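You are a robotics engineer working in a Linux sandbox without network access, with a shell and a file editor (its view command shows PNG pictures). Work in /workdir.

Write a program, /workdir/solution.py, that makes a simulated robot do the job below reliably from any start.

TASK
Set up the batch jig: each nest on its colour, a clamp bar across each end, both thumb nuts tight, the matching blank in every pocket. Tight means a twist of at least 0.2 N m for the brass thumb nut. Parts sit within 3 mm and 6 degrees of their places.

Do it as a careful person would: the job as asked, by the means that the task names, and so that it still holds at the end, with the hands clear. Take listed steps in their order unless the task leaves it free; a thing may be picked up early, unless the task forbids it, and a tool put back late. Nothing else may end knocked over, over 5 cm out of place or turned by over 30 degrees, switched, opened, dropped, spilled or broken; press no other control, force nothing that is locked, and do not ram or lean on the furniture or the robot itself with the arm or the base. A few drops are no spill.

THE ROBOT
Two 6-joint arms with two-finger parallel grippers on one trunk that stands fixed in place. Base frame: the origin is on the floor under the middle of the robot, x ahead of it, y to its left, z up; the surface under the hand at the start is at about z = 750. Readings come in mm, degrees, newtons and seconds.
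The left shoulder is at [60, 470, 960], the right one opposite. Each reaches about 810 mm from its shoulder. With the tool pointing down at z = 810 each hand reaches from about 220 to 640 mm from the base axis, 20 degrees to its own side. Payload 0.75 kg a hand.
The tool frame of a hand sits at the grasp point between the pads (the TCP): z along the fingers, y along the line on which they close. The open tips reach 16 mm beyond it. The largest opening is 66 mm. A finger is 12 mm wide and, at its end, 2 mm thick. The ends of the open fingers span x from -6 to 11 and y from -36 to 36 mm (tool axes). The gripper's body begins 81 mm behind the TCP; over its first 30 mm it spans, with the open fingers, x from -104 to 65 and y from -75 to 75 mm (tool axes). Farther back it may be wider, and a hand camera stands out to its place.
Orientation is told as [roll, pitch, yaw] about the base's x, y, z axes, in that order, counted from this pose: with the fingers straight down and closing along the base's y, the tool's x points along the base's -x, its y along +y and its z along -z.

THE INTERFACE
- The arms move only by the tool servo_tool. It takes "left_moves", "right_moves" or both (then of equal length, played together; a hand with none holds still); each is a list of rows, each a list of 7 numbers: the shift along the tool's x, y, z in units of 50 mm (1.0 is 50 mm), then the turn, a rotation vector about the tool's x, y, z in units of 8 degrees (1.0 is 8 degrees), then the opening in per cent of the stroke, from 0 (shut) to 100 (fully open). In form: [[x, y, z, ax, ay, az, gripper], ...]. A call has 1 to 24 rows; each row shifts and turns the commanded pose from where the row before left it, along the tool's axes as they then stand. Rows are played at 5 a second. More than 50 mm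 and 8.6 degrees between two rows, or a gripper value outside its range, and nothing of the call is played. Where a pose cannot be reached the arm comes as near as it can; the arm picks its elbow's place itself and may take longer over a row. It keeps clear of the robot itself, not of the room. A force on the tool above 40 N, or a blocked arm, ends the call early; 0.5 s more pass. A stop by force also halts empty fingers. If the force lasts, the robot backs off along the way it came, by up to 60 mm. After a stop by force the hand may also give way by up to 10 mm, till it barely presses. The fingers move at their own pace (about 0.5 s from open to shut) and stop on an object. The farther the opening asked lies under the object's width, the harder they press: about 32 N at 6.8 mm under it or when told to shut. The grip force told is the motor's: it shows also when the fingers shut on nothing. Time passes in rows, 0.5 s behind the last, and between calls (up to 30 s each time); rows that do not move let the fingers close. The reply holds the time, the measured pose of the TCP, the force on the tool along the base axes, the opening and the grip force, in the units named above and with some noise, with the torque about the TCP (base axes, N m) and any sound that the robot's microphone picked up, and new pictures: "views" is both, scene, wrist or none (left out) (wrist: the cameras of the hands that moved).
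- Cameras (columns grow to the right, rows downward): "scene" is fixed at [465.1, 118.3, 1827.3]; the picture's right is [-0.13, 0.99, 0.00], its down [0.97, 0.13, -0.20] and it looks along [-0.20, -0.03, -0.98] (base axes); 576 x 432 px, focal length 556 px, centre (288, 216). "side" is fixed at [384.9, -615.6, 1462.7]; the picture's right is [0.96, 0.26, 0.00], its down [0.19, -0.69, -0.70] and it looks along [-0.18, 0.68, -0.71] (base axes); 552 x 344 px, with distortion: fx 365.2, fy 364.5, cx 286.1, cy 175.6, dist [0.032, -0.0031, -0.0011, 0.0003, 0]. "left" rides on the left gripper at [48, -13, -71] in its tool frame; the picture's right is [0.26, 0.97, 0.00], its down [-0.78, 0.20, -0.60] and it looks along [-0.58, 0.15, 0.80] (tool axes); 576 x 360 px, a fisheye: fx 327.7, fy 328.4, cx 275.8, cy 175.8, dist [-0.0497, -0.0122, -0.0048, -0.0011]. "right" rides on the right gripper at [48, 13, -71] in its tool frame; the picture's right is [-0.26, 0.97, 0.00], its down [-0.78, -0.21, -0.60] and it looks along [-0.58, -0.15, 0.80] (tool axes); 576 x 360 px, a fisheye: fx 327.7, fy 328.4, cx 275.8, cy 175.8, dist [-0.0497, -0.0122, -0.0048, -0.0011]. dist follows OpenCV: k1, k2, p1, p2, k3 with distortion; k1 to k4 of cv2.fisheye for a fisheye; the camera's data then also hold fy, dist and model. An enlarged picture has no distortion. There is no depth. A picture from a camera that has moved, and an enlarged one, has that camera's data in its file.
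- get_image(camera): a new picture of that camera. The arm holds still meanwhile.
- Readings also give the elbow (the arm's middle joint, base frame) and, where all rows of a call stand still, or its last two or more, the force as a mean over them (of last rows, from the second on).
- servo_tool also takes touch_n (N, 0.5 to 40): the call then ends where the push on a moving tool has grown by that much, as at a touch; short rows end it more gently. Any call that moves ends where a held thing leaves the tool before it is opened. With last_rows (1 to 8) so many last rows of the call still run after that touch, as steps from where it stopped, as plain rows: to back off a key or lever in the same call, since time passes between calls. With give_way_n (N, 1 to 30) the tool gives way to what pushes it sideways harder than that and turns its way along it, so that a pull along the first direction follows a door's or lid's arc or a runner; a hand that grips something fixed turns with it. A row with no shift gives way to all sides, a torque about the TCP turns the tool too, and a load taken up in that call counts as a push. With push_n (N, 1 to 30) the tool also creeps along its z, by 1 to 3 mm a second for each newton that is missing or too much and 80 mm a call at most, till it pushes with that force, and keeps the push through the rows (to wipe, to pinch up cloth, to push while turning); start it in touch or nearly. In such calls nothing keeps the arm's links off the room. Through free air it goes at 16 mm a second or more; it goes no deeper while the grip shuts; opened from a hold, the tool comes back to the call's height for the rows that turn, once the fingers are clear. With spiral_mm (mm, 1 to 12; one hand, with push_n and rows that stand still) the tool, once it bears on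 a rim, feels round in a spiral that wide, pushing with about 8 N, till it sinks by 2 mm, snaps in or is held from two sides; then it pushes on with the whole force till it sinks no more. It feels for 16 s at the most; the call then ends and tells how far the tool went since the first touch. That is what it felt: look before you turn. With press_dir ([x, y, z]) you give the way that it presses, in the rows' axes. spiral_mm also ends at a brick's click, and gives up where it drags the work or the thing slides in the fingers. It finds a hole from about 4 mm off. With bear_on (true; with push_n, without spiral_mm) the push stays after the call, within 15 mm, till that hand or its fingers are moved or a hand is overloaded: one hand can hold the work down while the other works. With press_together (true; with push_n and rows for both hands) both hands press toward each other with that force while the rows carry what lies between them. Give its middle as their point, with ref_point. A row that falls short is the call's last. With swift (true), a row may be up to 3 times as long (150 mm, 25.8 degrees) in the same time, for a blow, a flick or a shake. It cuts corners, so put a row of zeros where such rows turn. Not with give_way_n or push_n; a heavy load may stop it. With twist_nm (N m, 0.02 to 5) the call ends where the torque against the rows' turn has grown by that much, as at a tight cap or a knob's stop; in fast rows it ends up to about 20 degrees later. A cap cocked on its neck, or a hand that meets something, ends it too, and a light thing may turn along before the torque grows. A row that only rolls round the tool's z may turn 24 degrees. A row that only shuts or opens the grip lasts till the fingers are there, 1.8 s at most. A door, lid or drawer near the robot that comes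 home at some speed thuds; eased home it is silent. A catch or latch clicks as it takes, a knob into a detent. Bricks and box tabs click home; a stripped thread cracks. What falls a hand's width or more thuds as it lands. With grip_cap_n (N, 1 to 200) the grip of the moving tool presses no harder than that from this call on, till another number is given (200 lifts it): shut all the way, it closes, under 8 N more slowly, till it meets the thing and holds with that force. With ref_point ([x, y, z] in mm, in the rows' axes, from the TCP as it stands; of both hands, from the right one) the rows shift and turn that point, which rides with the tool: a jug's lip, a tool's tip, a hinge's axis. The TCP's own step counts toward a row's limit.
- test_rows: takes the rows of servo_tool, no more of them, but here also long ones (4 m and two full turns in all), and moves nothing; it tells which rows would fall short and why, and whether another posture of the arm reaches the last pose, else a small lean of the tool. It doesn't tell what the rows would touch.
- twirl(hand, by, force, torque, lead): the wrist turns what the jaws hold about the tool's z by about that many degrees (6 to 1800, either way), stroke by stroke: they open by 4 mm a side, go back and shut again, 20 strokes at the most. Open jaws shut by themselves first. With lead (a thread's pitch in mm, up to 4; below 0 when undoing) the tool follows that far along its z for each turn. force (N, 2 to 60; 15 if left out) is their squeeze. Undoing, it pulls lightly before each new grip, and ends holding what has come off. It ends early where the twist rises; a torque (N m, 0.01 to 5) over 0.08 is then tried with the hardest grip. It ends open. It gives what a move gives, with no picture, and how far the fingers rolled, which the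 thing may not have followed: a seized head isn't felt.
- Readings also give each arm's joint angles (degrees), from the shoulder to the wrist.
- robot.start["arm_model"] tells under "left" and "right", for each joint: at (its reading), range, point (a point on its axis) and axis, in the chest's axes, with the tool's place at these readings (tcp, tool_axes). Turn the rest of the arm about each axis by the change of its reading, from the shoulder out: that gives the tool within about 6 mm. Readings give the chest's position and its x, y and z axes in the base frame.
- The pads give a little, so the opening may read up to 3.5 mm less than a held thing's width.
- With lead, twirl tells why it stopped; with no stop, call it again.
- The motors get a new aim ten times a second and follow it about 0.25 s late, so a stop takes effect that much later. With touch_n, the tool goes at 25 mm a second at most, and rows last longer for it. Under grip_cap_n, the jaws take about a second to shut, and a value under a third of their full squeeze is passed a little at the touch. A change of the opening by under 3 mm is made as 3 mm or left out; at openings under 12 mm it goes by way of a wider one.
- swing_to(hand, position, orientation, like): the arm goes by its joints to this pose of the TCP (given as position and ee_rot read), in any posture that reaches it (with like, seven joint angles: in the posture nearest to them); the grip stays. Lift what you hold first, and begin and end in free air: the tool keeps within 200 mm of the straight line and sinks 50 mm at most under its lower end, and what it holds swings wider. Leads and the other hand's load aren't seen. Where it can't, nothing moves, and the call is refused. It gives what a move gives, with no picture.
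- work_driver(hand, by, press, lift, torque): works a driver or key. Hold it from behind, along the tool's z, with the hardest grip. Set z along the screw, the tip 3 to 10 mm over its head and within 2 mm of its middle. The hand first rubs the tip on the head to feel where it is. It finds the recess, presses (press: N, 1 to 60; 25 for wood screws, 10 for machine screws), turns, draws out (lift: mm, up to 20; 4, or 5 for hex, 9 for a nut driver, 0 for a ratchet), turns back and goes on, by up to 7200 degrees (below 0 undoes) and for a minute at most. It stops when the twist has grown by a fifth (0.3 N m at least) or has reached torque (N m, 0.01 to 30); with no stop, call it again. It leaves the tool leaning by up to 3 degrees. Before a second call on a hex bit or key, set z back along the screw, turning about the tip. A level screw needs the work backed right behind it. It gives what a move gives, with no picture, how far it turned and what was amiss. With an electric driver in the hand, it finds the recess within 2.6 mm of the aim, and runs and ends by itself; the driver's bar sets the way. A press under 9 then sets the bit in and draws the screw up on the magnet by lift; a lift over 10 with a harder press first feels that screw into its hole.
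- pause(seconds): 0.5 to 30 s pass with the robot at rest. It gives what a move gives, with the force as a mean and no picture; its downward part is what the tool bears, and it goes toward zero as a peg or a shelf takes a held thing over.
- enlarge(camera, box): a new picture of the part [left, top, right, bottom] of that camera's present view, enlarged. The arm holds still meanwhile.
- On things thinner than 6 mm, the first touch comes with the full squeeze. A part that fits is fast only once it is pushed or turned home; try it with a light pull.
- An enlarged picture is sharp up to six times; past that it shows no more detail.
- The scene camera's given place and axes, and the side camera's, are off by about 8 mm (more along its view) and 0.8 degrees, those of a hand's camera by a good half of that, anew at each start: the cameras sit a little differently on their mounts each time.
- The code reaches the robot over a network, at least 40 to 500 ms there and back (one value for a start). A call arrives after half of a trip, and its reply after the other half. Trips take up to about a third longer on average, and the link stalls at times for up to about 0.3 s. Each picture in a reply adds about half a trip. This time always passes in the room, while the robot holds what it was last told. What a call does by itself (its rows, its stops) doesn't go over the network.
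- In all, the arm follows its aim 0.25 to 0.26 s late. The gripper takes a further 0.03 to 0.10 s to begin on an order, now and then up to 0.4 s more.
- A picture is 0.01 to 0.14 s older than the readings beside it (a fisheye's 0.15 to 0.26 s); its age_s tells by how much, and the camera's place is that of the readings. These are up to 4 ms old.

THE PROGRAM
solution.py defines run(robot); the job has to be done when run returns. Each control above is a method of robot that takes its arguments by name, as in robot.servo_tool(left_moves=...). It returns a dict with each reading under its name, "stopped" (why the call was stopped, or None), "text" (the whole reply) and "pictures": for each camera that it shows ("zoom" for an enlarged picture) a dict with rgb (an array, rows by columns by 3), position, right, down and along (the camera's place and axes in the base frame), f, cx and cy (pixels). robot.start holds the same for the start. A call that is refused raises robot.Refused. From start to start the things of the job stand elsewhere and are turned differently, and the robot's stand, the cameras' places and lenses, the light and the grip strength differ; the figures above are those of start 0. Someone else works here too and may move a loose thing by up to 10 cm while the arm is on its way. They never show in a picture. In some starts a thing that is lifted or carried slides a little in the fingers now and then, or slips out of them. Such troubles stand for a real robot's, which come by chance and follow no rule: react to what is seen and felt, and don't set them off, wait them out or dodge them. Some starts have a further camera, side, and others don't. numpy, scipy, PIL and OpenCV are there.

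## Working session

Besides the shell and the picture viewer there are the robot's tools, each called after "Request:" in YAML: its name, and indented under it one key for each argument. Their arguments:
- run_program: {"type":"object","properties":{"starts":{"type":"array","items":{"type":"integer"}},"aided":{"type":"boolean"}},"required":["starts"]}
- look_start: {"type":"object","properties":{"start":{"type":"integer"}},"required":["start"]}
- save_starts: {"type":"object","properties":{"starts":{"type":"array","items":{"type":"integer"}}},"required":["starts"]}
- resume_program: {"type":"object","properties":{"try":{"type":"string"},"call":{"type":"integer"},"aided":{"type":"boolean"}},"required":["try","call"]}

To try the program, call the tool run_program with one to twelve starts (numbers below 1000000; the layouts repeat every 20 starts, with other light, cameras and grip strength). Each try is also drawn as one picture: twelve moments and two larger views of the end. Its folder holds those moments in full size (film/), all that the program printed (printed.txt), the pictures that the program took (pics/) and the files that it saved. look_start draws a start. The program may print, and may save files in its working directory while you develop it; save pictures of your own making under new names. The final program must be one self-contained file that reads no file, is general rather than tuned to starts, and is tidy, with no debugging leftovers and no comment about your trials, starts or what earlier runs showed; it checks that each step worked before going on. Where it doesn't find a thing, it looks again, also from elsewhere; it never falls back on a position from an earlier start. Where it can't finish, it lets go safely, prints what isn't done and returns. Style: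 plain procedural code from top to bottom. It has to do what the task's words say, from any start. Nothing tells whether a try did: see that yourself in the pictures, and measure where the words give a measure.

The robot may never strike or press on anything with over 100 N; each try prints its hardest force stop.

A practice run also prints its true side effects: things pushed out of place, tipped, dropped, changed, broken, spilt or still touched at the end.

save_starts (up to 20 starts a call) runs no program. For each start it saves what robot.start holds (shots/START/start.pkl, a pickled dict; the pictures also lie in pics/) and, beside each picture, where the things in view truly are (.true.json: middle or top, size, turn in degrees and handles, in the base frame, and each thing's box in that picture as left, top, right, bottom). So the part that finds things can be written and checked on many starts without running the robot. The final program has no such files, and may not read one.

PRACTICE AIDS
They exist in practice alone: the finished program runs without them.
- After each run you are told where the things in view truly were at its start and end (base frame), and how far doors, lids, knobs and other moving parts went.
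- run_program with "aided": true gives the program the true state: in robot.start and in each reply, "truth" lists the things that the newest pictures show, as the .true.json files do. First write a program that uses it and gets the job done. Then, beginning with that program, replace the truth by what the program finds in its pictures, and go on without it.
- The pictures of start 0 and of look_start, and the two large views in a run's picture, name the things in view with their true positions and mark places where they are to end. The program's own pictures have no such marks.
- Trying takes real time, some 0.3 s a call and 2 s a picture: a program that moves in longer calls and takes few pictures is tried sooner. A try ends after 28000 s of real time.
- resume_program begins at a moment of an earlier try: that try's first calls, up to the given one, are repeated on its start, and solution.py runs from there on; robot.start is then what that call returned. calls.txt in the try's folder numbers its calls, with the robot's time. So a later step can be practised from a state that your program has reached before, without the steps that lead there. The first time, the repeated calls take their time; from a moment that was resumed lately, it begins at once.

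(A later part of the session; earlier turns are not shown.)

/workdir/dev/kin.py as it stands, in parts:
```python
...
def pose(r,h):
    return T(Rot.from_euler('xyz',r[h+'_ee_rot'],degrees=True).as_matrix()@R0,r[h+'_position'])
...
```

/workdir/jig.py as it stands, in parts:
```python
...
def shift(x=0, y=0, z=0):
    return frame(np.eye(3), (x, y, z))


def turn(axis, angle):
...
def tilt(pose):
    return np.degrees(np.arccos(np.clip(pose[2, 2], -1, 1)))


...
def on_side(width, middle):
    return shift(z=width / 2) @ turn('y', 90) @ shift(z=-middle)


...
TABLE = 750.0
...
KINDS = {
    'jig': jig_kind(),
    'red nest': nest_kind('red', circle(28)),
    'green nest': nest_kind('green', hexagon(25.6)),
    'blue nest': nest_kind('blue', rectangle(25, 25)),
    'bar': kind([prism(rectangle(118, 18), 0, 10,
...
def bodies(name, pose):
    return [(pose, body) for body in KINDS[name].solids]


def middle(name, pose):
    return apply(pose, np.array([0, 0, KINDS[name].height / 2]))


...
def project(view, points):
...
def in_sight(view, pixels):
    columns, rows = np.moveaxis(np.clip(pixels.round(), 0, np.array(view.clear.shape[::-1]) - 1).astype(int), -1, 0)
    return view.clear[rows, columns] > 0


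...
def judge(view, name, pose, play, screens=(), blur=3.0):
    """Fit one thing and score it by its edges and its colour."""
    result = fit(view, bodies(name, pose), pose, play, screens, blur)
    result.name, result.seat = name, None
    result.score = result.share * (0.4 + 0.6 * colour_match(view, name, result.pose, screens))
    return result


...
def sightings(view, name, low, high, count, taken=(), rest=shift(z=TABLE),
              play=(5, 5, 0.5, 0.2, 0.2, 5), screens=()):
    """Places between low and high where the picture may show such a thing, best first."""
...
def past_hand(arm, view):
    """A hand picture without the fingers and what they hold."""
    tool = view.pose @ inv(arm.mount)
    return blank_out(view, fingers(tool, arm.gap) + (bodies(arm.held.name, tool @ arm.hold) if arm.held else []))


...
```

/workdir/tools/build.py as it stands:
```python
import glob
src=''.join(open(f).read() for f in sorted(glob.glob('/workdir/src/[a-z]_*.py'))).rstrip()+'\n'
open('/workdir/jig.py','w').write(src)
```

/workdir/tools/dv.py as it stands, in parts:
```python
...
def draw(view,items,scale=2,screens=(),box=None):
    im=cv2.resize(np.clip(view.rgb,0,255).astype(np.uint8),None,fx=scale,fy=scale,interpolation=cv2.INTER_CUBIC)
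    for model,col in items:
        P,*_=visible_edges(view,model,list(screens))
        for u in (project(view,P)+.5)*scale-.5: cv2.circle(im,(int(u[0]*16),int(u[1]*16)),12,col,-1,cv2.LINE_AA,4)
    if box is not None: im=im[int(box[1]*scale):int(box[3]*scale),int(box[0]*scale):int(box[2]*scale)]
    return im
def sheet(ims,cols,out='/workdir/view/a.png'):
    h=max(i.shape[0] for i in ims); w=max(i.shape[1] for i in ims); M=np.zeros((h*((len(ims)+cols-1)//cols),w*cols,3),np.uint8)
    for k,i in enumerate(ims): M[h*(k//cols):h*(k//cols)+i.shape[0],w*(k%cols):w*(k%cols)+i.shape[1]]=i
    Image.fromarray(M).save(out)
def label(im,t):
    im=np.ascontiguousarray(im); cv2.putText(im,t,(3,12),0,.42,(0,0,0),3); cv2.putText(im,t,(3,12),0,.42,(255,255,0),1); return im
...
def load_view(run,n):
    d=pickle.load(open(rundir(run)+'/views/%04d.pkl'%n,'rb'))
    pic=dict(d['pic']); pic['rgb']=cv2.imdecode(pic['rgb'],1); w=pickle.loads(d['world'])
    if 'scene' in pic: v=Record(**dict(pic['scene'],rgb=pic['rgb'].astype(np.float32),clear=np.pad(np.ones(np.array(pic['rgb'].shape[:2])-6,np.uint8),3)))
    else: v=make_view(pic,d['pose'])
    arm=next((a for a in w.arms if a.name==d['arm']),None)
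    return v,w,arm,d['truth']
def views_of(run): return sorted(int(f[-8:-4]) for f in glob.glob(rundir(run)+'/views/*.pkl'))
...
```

```bash
cd /workdir; awk '$1>=660' runs/034_start309/log.txt | grep -E "plan ->|pick |locate|TROUBLE|put_down ->|survey ->|'nut 0.[6-9]" | cut -c1-210 | head -70; cat > tools/an59.py <<'EOF'
from dv import *
run='034_start309'; ims=[]
for n in views_of(run):
    if n<380: continue
    v,w,arm,truth=load_view(run,n)
    if arm is None: continue
    off=w.jig.pose[:3,3]-[490,140,750]
    c=np.array([394,-221,763.])+off
    u=project(v,c[None])[0]
    if not (30<u[0]<546 and 30<u[1]<330): continue
    v2=past_hand(arm,v)
    if not in_sight(v2,u[None])[0]: continue
    res=[]
    for rest in KINDS['nut'].rests:
        F=sightings(v2,'nut',c[:2]-15,c[:2]+15,3,[],shift(z=TABLE)@rest,[5]*6)
        res.append(F[0] if F else None)
    print(n,' | '.join('%.2f/%.2f %s t%.0f h%.0f'%(f.score,f.share,(middle('nut',f.pose)-c).round(),tilt(f.pose),np.degrees(np.arctan2(f.pose[1,2],f.pose[0,2]))) if f else '-' for f in res))
    f=res[1]
    if f and len(ims)<20: ims.append(label(draw(v,[(bodies('nut',f.pose),(0,255,255))],3,box=[max(u[0]-45,0),max(u[1]-45,0),u[0]+45,u[1]+45]),'%d %.2f'%(n,f.score)))
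sheet(ims,5)
EOF
python tools/an59.py
```

```text
 672  859.6 plan -> nut STAGE [393.1 -61.  750. ] h120.0 t0.0 cost 3.36 | ('right', -8, 0) q [ 53.  55.  58.  -9.  70. -60.] 
 672  859.6 pick nut [ 377.2 -228.8  750. ] h131.8 t0.0 ('right', -8, 0) q [ 41.  31. 104. -13.  44. -78.]
 679  870.1     TROUBLE in locate : the nut is not where it was
 743  948.5   look_closer -> [371.14 184.96 750.  ] ['nut 0.61 [339. 117.]', 'nut 0.67 [335. 126.]', 'nut 0.54 [336. 120.]', 'nut 0.54 [331. 127.]'] 
 771  983.0 survey -> jig [468.  132.2 750. ] h-89.9 t0.0 true [490.0, 140.0] z750.0 yaw -90.0 tilt 0
 771  983.0 plan -> nut STAGE [ 369.1 -124.   763. ] h90.0 t90.0 cost 8.81 | ('right', 135, 0) q [  35.   38.  109.   84.   35. -125.] (0 calls 1.8s)
 771  983.0 pick nut [330.7 127.1 807.8] h101.5 t176.5 ('right', 135, 0) q [ 56.  59.  55.  42.  41. 112.]
 776  993.3     TROUBLE in locate : the nut is not where it was
 799 1016.9   look_closer -> [371.15 184.96 750.  ] ['nut 0.66 [340. 119.]'] 
 878 1133.6 survey -> jig [468.  132.2 750. ] h-89.9 t0.0 true [490.0, 140.0] z750.0 yaw -90.0 tilt 0
 878 1133.6 plan -> cube STAGE [ 333.1 -217.   750. ] h90.0 t0.0 cost 0.30 | ('right', -8, 0) q [ 46.  31. 105.  -9.  49. -35.] (0 calls 2.4s)
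 878 1133.6 pick cube [349.7  39.4 750. ] h-162.1 t0.0 ('right', -8, 0) q [  62.   61.   45.   -7.   67. -130.]
 882 1142.4   locate -> True [350.4  39.1 749.8] h-163.1 t0.2 true [373.0, 48.0] z750.0 yaw -163.0 tilt 0 
 891 1151.0 pick -> True gap 22.8 (13 calls 0.1s)
 903 1165.1 put_down -> done (12 calls 0.0s)
 903 1165.1 plan -> cube STAGE [ 453.1 -169.   750. ] h45.0 t0.0 cost 0.23 | ('right', 0, 0) q [37. 46. 74. -1. 59. -3.] (0 calls 2.4s)
 903 1165.1 pick cube [360.4 -33.2 750. ] h129.4 t0.0 ('right', 0, 0) q [ 55.  52.  61.  -1.  65. -70.]
 907 1171.3   locate -> True [360.9 -32.5 749.3] h128.5 t0.5 true [383.0, -24.0] z750.0 yaw 39.0 tilt 0 
 914 1178.1 pick -> True gap 22.8 (11 calls 0.1s)
 924 1189.3 put_down -> done (10 calls 0.0s)
 924 1189.3 plan -> cube STAGE [489.1 -85.  750. ] h0.0 t0.0 cost 0.45 | ('right', 8, 0) q [44. 60. 47. -7. 66. 50.] (0 calls 2.5s)
 924 1189.3 pick cube [438.  -31.7 750. ] h31.2 t0.0 ('right', 8, 0) q [50. 58. 49. -4. 63. 24.]
 928 1195.1   locate -> True [438.4 -31.4 750.4] h31.4 t0.6 true [460.0, -23.0] z750.0 yaw -59.0 tilt 0 
 933 1200.1 pick -> True gap 22.8 (9 calls 0.1s)
 941 1208.2 put_down -> done 
 941 1208.2 plan -> hexagon STAGE [ 453.1 -217.   750. ] h90.0 t0.0 cost 0.23 | ('right', 0, 0) q [ 33.  41.  84.  -1.  54. -52.] (0 calls 2.5s)
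 941 1208.2 pick hexagon [ 319.4 -103.4  750. ] h99.4 t0.0 ('right', 0, 0) q [ 54.  38.  90.  -1.  51. -41.]
 945 1214.9     TROUBLE in locate : the hexagon is not where it was
 992 1269.3   look_closer -> [ 371.15 -175.04  750.  ] ['nut 0.55 [ 378. -164.]', 'nut 0.52 [ 374. -231.]', 'nut 0.55 [ 369. -227.]', 'nut 0.54 [ 371. -228.]', 'nut 0.55 [ 371. -230.]', 'nut 0.60 [ 369. -165.]'
1041 1333.2 survey -> jig [468.  132.2 750. ] h-89.9 t0.0 true [490.0, 140.0] z750.0 yaw -90.0 tilt 0
1041 1333.2 plan -> nut STAGE [333.1  20.  763. ] h90.0 t90.0 cost 9.34 | ('right', 135, 0) q [  52.   46.   89.   76.   26. -100.] (0 calls 1.8s)
1041 1333.2 pick nut [ 371.5 -230.3  785.8] h-165.9 t175.4 ('right', 135, 0) q [ 30.  59.  60.  13. 102.  17.]
1046 1343.2     TROUBLE in locate : the nut is not where it was
1111 1424.6   look_closer -> [371.14 184.96 750.  ] ['nut 0.60 [339. 117.]', 'nut 0.67 [334. 125.]', 'nut 0.59 [336. 121.]', 'nut 0.59 [330. 128.]'] 
1139 1460.9 survey -> jig [468.  132.2 750. ] h-89.9 t0.0 true [490.0, 140.0] z750.0 yaw -90.0 tilt 0
1139 1460.9 plan -> nut STAGE [333.1 -52.  763. ] h90.0 t90.0 cost 9.63 | ('right', 135, 0) q [  46.   40.  104.   88.   29. -119.] (0 calls 2.0s)
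1139 1460.9 pick nut [330.2 128.  809.4] h102.3 t176.6 ('right', 135, 0) q [ 56.  59.  53.  42.  43. 112.]
1144 1471.9     TROUBLE in locate : the nut is not where it was
1168 1500.7   look_closer -> [ 372.99 -230.07  750.04] ['nut 0.60 [ 368. -163.]', 'nut 0.55 [ 365. -168.]'] 
1173 1508.7   look_closer -> [371.13 184.96 750.  ] ['nut 0.62 [339. 117.]', 'nut 0.67 [335. 127.]', 'nut 0.55 [338. 122.]'] 
1252 1627.3 survey -> jig [468.  132.2 750. ] h-89.9 t0.0 true [490.0, 140.0] z750.0 yaw -90.0 tilt 0
1252 1627.3 plan -> nut STAGE [322.5  24.3 763. ] h45.0 t90.0 cost 13.40 | ('left', 135, 0) q [ 69.  63.  53. -39.  89. 120.] (0 calls 1.9s)
1252 1627.3 pick nut [337.7 122.4 795.1] h-75.4 t163.9 ('left', 135, 0) q [ 36.  28. 117.  66.  30.  85.]
1258 1638.1   locate -> True [339.5 118.5 784.3] h-75.1 t167.6 true [394.0, -221.0] z744.0 yaw -133.0 tilt 90 
1265 1645.4 pick -> True gap 26.2 (13 calls 0.2s)
1276 1657.4 put_down -> done (11 calls 0.1s)
1276 1657.4 plan -> nut STAGE [333.1 191.  750. ] h-90.0 t0.0 cost 6.48 | ('left', -45, 0) q [ 54.  53.  74. -23.  93. -33.] (0 calls 1.9s)
1276 1657.4 pick nut [322.5  24.3 763. ] h161.6 t90.0 ('left', -45, 0) q [  39.   53.   74.   50.   69. -126.]
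1283 1668.3   locate -> True [323.9  25.  764.3] h-135.0 t87.5 true [394.0, -221.0] z744.0 yaw -133.0 tilt 90 
1289 1674.3 pick -> True gap 26.2 (13 calls 0.2s)
1300 1686.4 put_down -> done (11 calls 0.2s)
1300 1686.4 plan -> nut SEAT [-84.   0.] cost 0.34 | ('left', -8, 0) q [ 32.  41.  74.  -6.  70. -60.] 
1300 1686.4 pick nut [332.6 189.5 750. ] h-119.9 t0.0 ('left', -8, 0) q [ 46.  30. 106.  -9.  48. -71.]
1305 1691.6     TROUBLE in locate : the nut is not where it was
398 0.39/0.40 [ 3. -2. -5.] t7 h-89 | 0.29/0.36 [ 7.  2. -8.] t91 h20 | 0.40/0.41 [ 6. -3. -5.] t169 h141
418 0.57/0.58 [ 4. -6. -4.] t10 h153 | 0.43/0.44 [-0.  1. -3.] t97 h-165 | 0.46/0.57 [  5. -10.  -2.] t169 h-9
432 0.50/0.51 [-2.  2.  9.] t8 h94 | 0.26/0.33 [5. 6. 2.] t81 h24 | 0.46/0.48 [-0.  2. 14.] t172 h-154
450 0.49/0.51 [  5.   1. -19.] t3 h117 | 0.33/0.33 [ 2. -3. -3.] t94 h-121 | 0.41/0.42 [ 4.  1. -8.] t175 h-78
468 0.50/0.51 [ 2.  1. -6.] t5 h143 | 0.39/0.43 [ 4.  2. -9.] t84 h33 | 0.52/0.57 [  7.  16. -13.] t171 h-36
482 0.44/0.45 [-0. -0. -5.] t10 h-4 | 0.29/0.42 [-0.  3. 10.] t79 h37 | 0.35/0.38 [  1.   6. -16.] t170 h-63
501 0.38/0.39 [ 1. -1. -0.] t6 h-133 | 0.26/0.33 [ 7.  2. -9.] t88 h19 | 0.37/0.38 [ 8. -3. -8.] t171 h135
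509 0.47/0.48 [  5.   1. -17.] t2 h110 | 0.34/0.35 [ 1. -1. -8.] t99 h36 | 0.35/0.36 [ 3. -1. -3.] t178 h-117
521 0.56/0.57 [ 5. -7. -5.] t10 h152 | 0.49/0.50 [ 2. -3. -5.] t98 h-158 | 0.47/0.48 [  5. -18. -21.] t168 h-45
525 0.47/0.48 [ 2.  2. -7.] t5 h137 | 0.45/0.46 [-1.  4. -4.] t100 h45 | 0.49/0.53 [  6.  13. -10.] t177 h61
579 0.25/0.32 [  5.   4. -14.] t12 h18 | 0.46/0.53 [-2. -5.  6.] t89 h-43 | 0.26/0.33 [  7.   6. -17.] t170 h34
679 0.28/0.32 [  2.   8. -21.] t9 h-138 | 0.33/0.47 [1. 3. 7.] t84 h44 | 0.29/0.32 [-0.  3. -6.] t169 h-18
698 0.35/0.36 [ 3. -2. -4.] t4 h-152 | 0.31/0.39 [ 13.  -7. -13.] t91 h38 | 0.36/0.37 [ 6. -3. -2.] t174 h-167
702 0.34/0.37 [ 5. -4.  3.] t16 h-8 | 0.38/0.39 [ 3. -3. -2.] t97 h59 | 0.40/0.41 [-1.  2. 16.] t173 h-157
706 0.38/0.40 [  5.  -1. -17.] t7 h104 | 0.50/0.52 [-3. -5.  7.] t90 h-46 | 0.32/0.33 [  6.   1. -16.] t172 h-9
718 0.54/0.55 [ 5. -9. -7.] t9 h138 | 0.44/0.45 [-2.  2. -3.] t84 h-161 | 0.47/0.56 [  7. -16.  -8.] t170 h27
722 0.52/0.53 [ 5.  2. -3.] t15 h82 | 0.45/0.46 [  3.  11. -12.] t96 h36 | 0.44/0.49 [  6.  13. -11.] t177 h55
840 0.36/0.38 [ 4. -3.  4.] t17 h0 | 0.64/0.66 [ 1. -1.  1.] t91 h-44 | 0.34/0.36 [  2.  -1. -11.] t174 h61
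860 0.34/0.41 [  3.  -2. -10.] t3 h-158 | 0.47/0.56 [-3. -5.  5.] t90 h-46 | 0.34/0.35 [ 3. -1. -4.] t175 h-115
968 0.33/0.34 [ 2. -2. -1.] t4 h-156 | 0.23/0.30 [ 5.  4. -6.] t83 h19 | 0.38/0.38 [ 4. -2.  1.] t169 h164
988 0.40/0.40 [  4.  -1. -10.] t4 h117 | 0.25/0.32 [  2.  -5. -10.] t93 h-146 | 0.34/0.35 [ 5.  1. -8.] t173 h-63
992 0.44/0.45 [-2.  1.  7.] t8 h-37 | 0.41/0.42 [ 5. -5. -6.] t89 h58 | 0.44/0.45 [ 1. -2.  8.] t175 h113
1000 0.52/0.52 [ 5. -8. -6.] t12 h145 | 0.43/0.44 [-2.  0. -4.] t87 h-165 | 0.41/0.41 [  2. -12. -12.] t166 h-76
1046 0.38/0.39 [ 1. -1. -8.] t11 h-145 | 0.24/0.30 [-1.  4.  1.] t85 h-128 | 0.28/0.31 [ -3.  -2. -16.] t176 h-81
1065 0.32/0.37 [  4.  -1. -10.] t18 h-126 | 0.22/0.30 [3. 4. 0.] t85 h20 | 0.34/0.34 [ 3. -1.  2.] t171 h-74
1069 0.47/0.48 [-2.  2. 10.] t6 h113 | 0.28/0.34 [ 16. -13. -21.] t98 h47 | 0.40/0.43 [ 0.  0. 11.] t173 h-139
1073 0.45/0.46 [-2. -2.  5.] t7 h45 | 0.32/0.40 [ 8.  9. -4.] t87 h22 | 0.35/0.39 [ 5.  4. -4.] t158 h-165
1085 0.49/0.50 [ 4. -8. -6.] t9 h108 | 0.36/0.40 [ 11.  -9. -16.] t95 h-5 | 0.40/0.52 [  6. -13.  -5.] t167 h-37
1089 0.47/0.48 [ 5.  8. -9.] t2 h-91 | 0.37/0.44 [ 2. -8.  3.] t102 h15 | 0.43/0.47 [  6.  14. -11.] t174 h-45
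1168 0.35/0.35 [ 2. -1. -1.] t7 h-117 | 0.26/0.32 [  7.   2. -10.] t88 h20 | 0.36/0.36 [ 5. -2. -2.] t169 h159
1185 0.60/0.62 [ 7. 13. -3.] t3 h-116 | 0.67/0.68 [10. 17.  1.] t95 h157 | 0.48/0.48 [ 7. 16. -2.] t176 h-52
1194 0.48/0.49 [ 2. -2. -1.] t12 h133 | 0.46/0.47 [ 2. -5. -3.] t99 h148 | 0.36/0.51 [ 4. -7.  0.] t172 h-15
1214 0.42/0.43 [ 0. -1.  3.] t8 h-151 | 0.38/0.44 [ 5.  3. -3.] t101 h139 | 0.43/0.44 [ 1. -2.  6.] t172 h105
1234 0.32/0.35 [  5.   0. -17.] t3 h178 | 0.23/0.29 [-8. -6. 12.] t94 h-139 | 0.31/0.31 [  5.   1. -12.] t176 h14
1248 0.48/0.49 [-1. -4. -1.] t3 h89 | 0.44/0.44 [  1.  15. -15.] t104 h47 | 0.43/0.47 [ 5. 11. -9.] t165 h-48
1283 0.63/0.64 [ 5. -3. -1.] t6 h-170 | 0.52/0.53 [ 3. 15. -0.] t94 h-22 | 0.48/0.63 [ 0. -5. -2.] t169 h38
```

View /workdir/view/a.png

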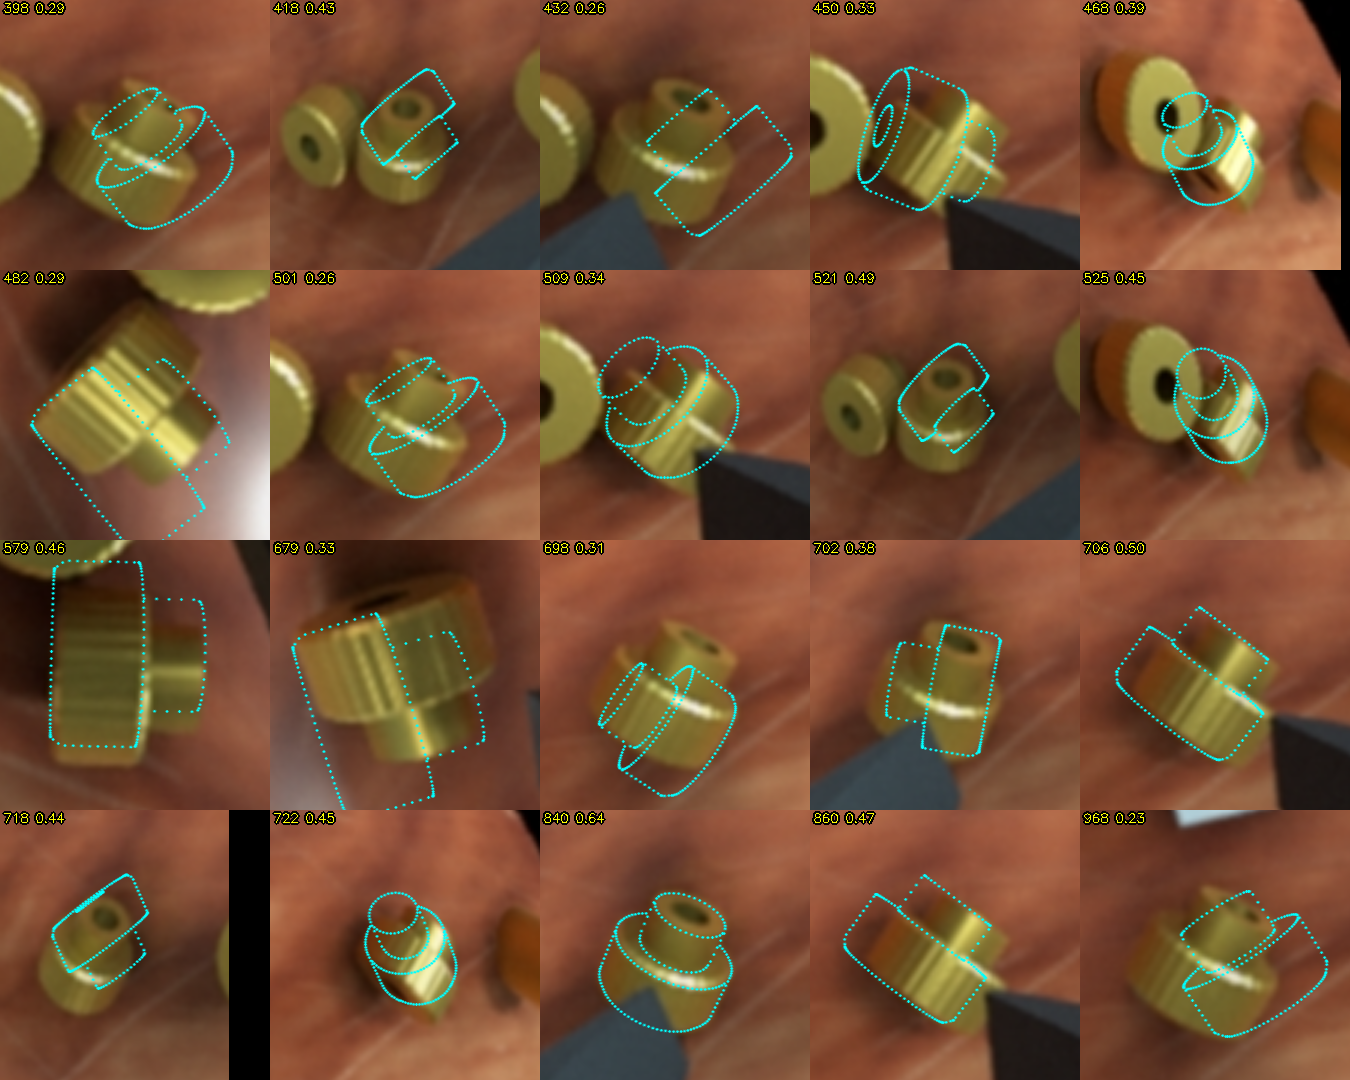

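```bash
cd /workdir; cat > tools/an60.py <<'EOF'
from dv import *
run='034_start309'; ims=[]
def lying(c,h): 
    p=turn('z',h)@on_side(26,15); p[:3,3]+=np.r_[c[:2]-middle('nut',p)[:2],750]; return p
for n in views_of(run):
    if n<380 or n>1180: continue
    v,w,arm,truth=load_view(run,n)
    if arm is None: continue
    off=w.jig.pose[:3,3]-[490,140,750]
    c=np.array([394,-221,763.])+off
    u=project(v,c[None])[0]
    if not (30<u[0]<546 and 30<u[1]<330): continue
    v2=past_hand(arm,v)
    if not in_sight(v2,u[None])[0]: continue
    F=[judge(v2,'nut',lying(c+[x,y,0],-44),[3,3,3,3,3,3]) for x in (-3,0,3) for y in (-3,0,3)]
    f=max(F,key=lambda f:f.score)
    print(n,'%.2f/%.2f %s t%.0f h%.0f'%(f.score,f.share,(middle('nut',f.pose)-c).round(),tilt(f.pose),np.degrees(np.arctan2(f.pose[1,2],f.pose[0,2]))),'dist %.0f'%norm(v.pose[:3,3]-c))
    if len(ims)<15: ims.append(label(draw(v,[(bodies('nut',f.pose),(0,255,255))],3,box=[max(u[0]-45,0),max(u[1]-45,0),u[0]+45,u[1]+45]),'%d %.2f'%(n,f.score)))
sheet(ims,5)
EOF
python tools/an60.py
```

```text
398 0.76/0.77 [ 2. -1. -0.] t92 h-43 dist 191
418 0.73/0.75 [-1.  3.  6.] t90 h-43 dist 268
432 0.69/0.71 [ 1. -2.  0.] t92 h-44 dist 197
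450 0.65/0.73 [-0. -1.  6.] t93 h-42 dist 193
468 0.53/0.61 [ 2. -1.  4.] t87 h-46 dist 254
482 0.60/0.62 [ 0.  0. -4.] t91 h-39 dist 153
501 0.74/0.76 [ 2. -1.  1.] t92 h-44 dist 191
509 0.67/0.73 [-1. -2.  7.] t93 h-42 dist 193
521 0.75/0.76 [-1.  2.  4.] t90 h-43 dist 268
525 0.52/0.59 [2. 1. 2.] t87 h-45 dist 252
579 0.67/0.71 [ 1. -1.  2.] t91 h-43 dist 148
679 0.62/0.66 [ 1. -1.  2.] t90 h-43 dist 141
698 0.70/0.71 [ 2. -1. -0.] t91 h-43 dist 191
702 0.64/0.65 [ 1. -2.  0.] t91 h-44 dist 206
706 0.64/0.68 [ 0. -2.  5.] t89 h-43 dist 193
718 0.69/0.70 [-1.  1.  3.] t90 h-43 dist 259
722 0.63/0.72 [ 2. -0.  3.] t87 h-44 dist 249
840 0.64/0.66 [ 1. -2.  0.] t91 h-44 dist 206
860 0.66/0.71 [-0. -2.  7.] t90 h-43 dist 198
968 0.66/0.68 [ 1. -1. -0.] t92 h-43 dist 185
988 0.66/0.68 [-0. -2.  7.] t91 h-44 dist 193
992 0.68/0.70 [ 2. -2. -2.] t92 h-43 dist 197
1000 0.68/0.69 [-1.  2.  5.] t90 h-44 dist 267
1046 0.58/0.61 [-0. -0. -2.] t93 h-44 dist 144
1065 0.71/0.72 [ 1. -1.  1.] t92 h-44 dist 191
1069 0.65/0.67 [ 2. -3. -3.] t92 h-44 dist 202
1073 0.69/0.72 [ 3.  2. -2.] t93 h-41 dist 200
1085 0.66/0.67 [-1.  2.  4.] t90 h-43 dist 269
1089 0.61/0.70 [3. 0. 3.] t87 h-45 dist 252
1168 0.64/0.65 [ 2. -1.  0.] t91 h-43 dist 191
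```

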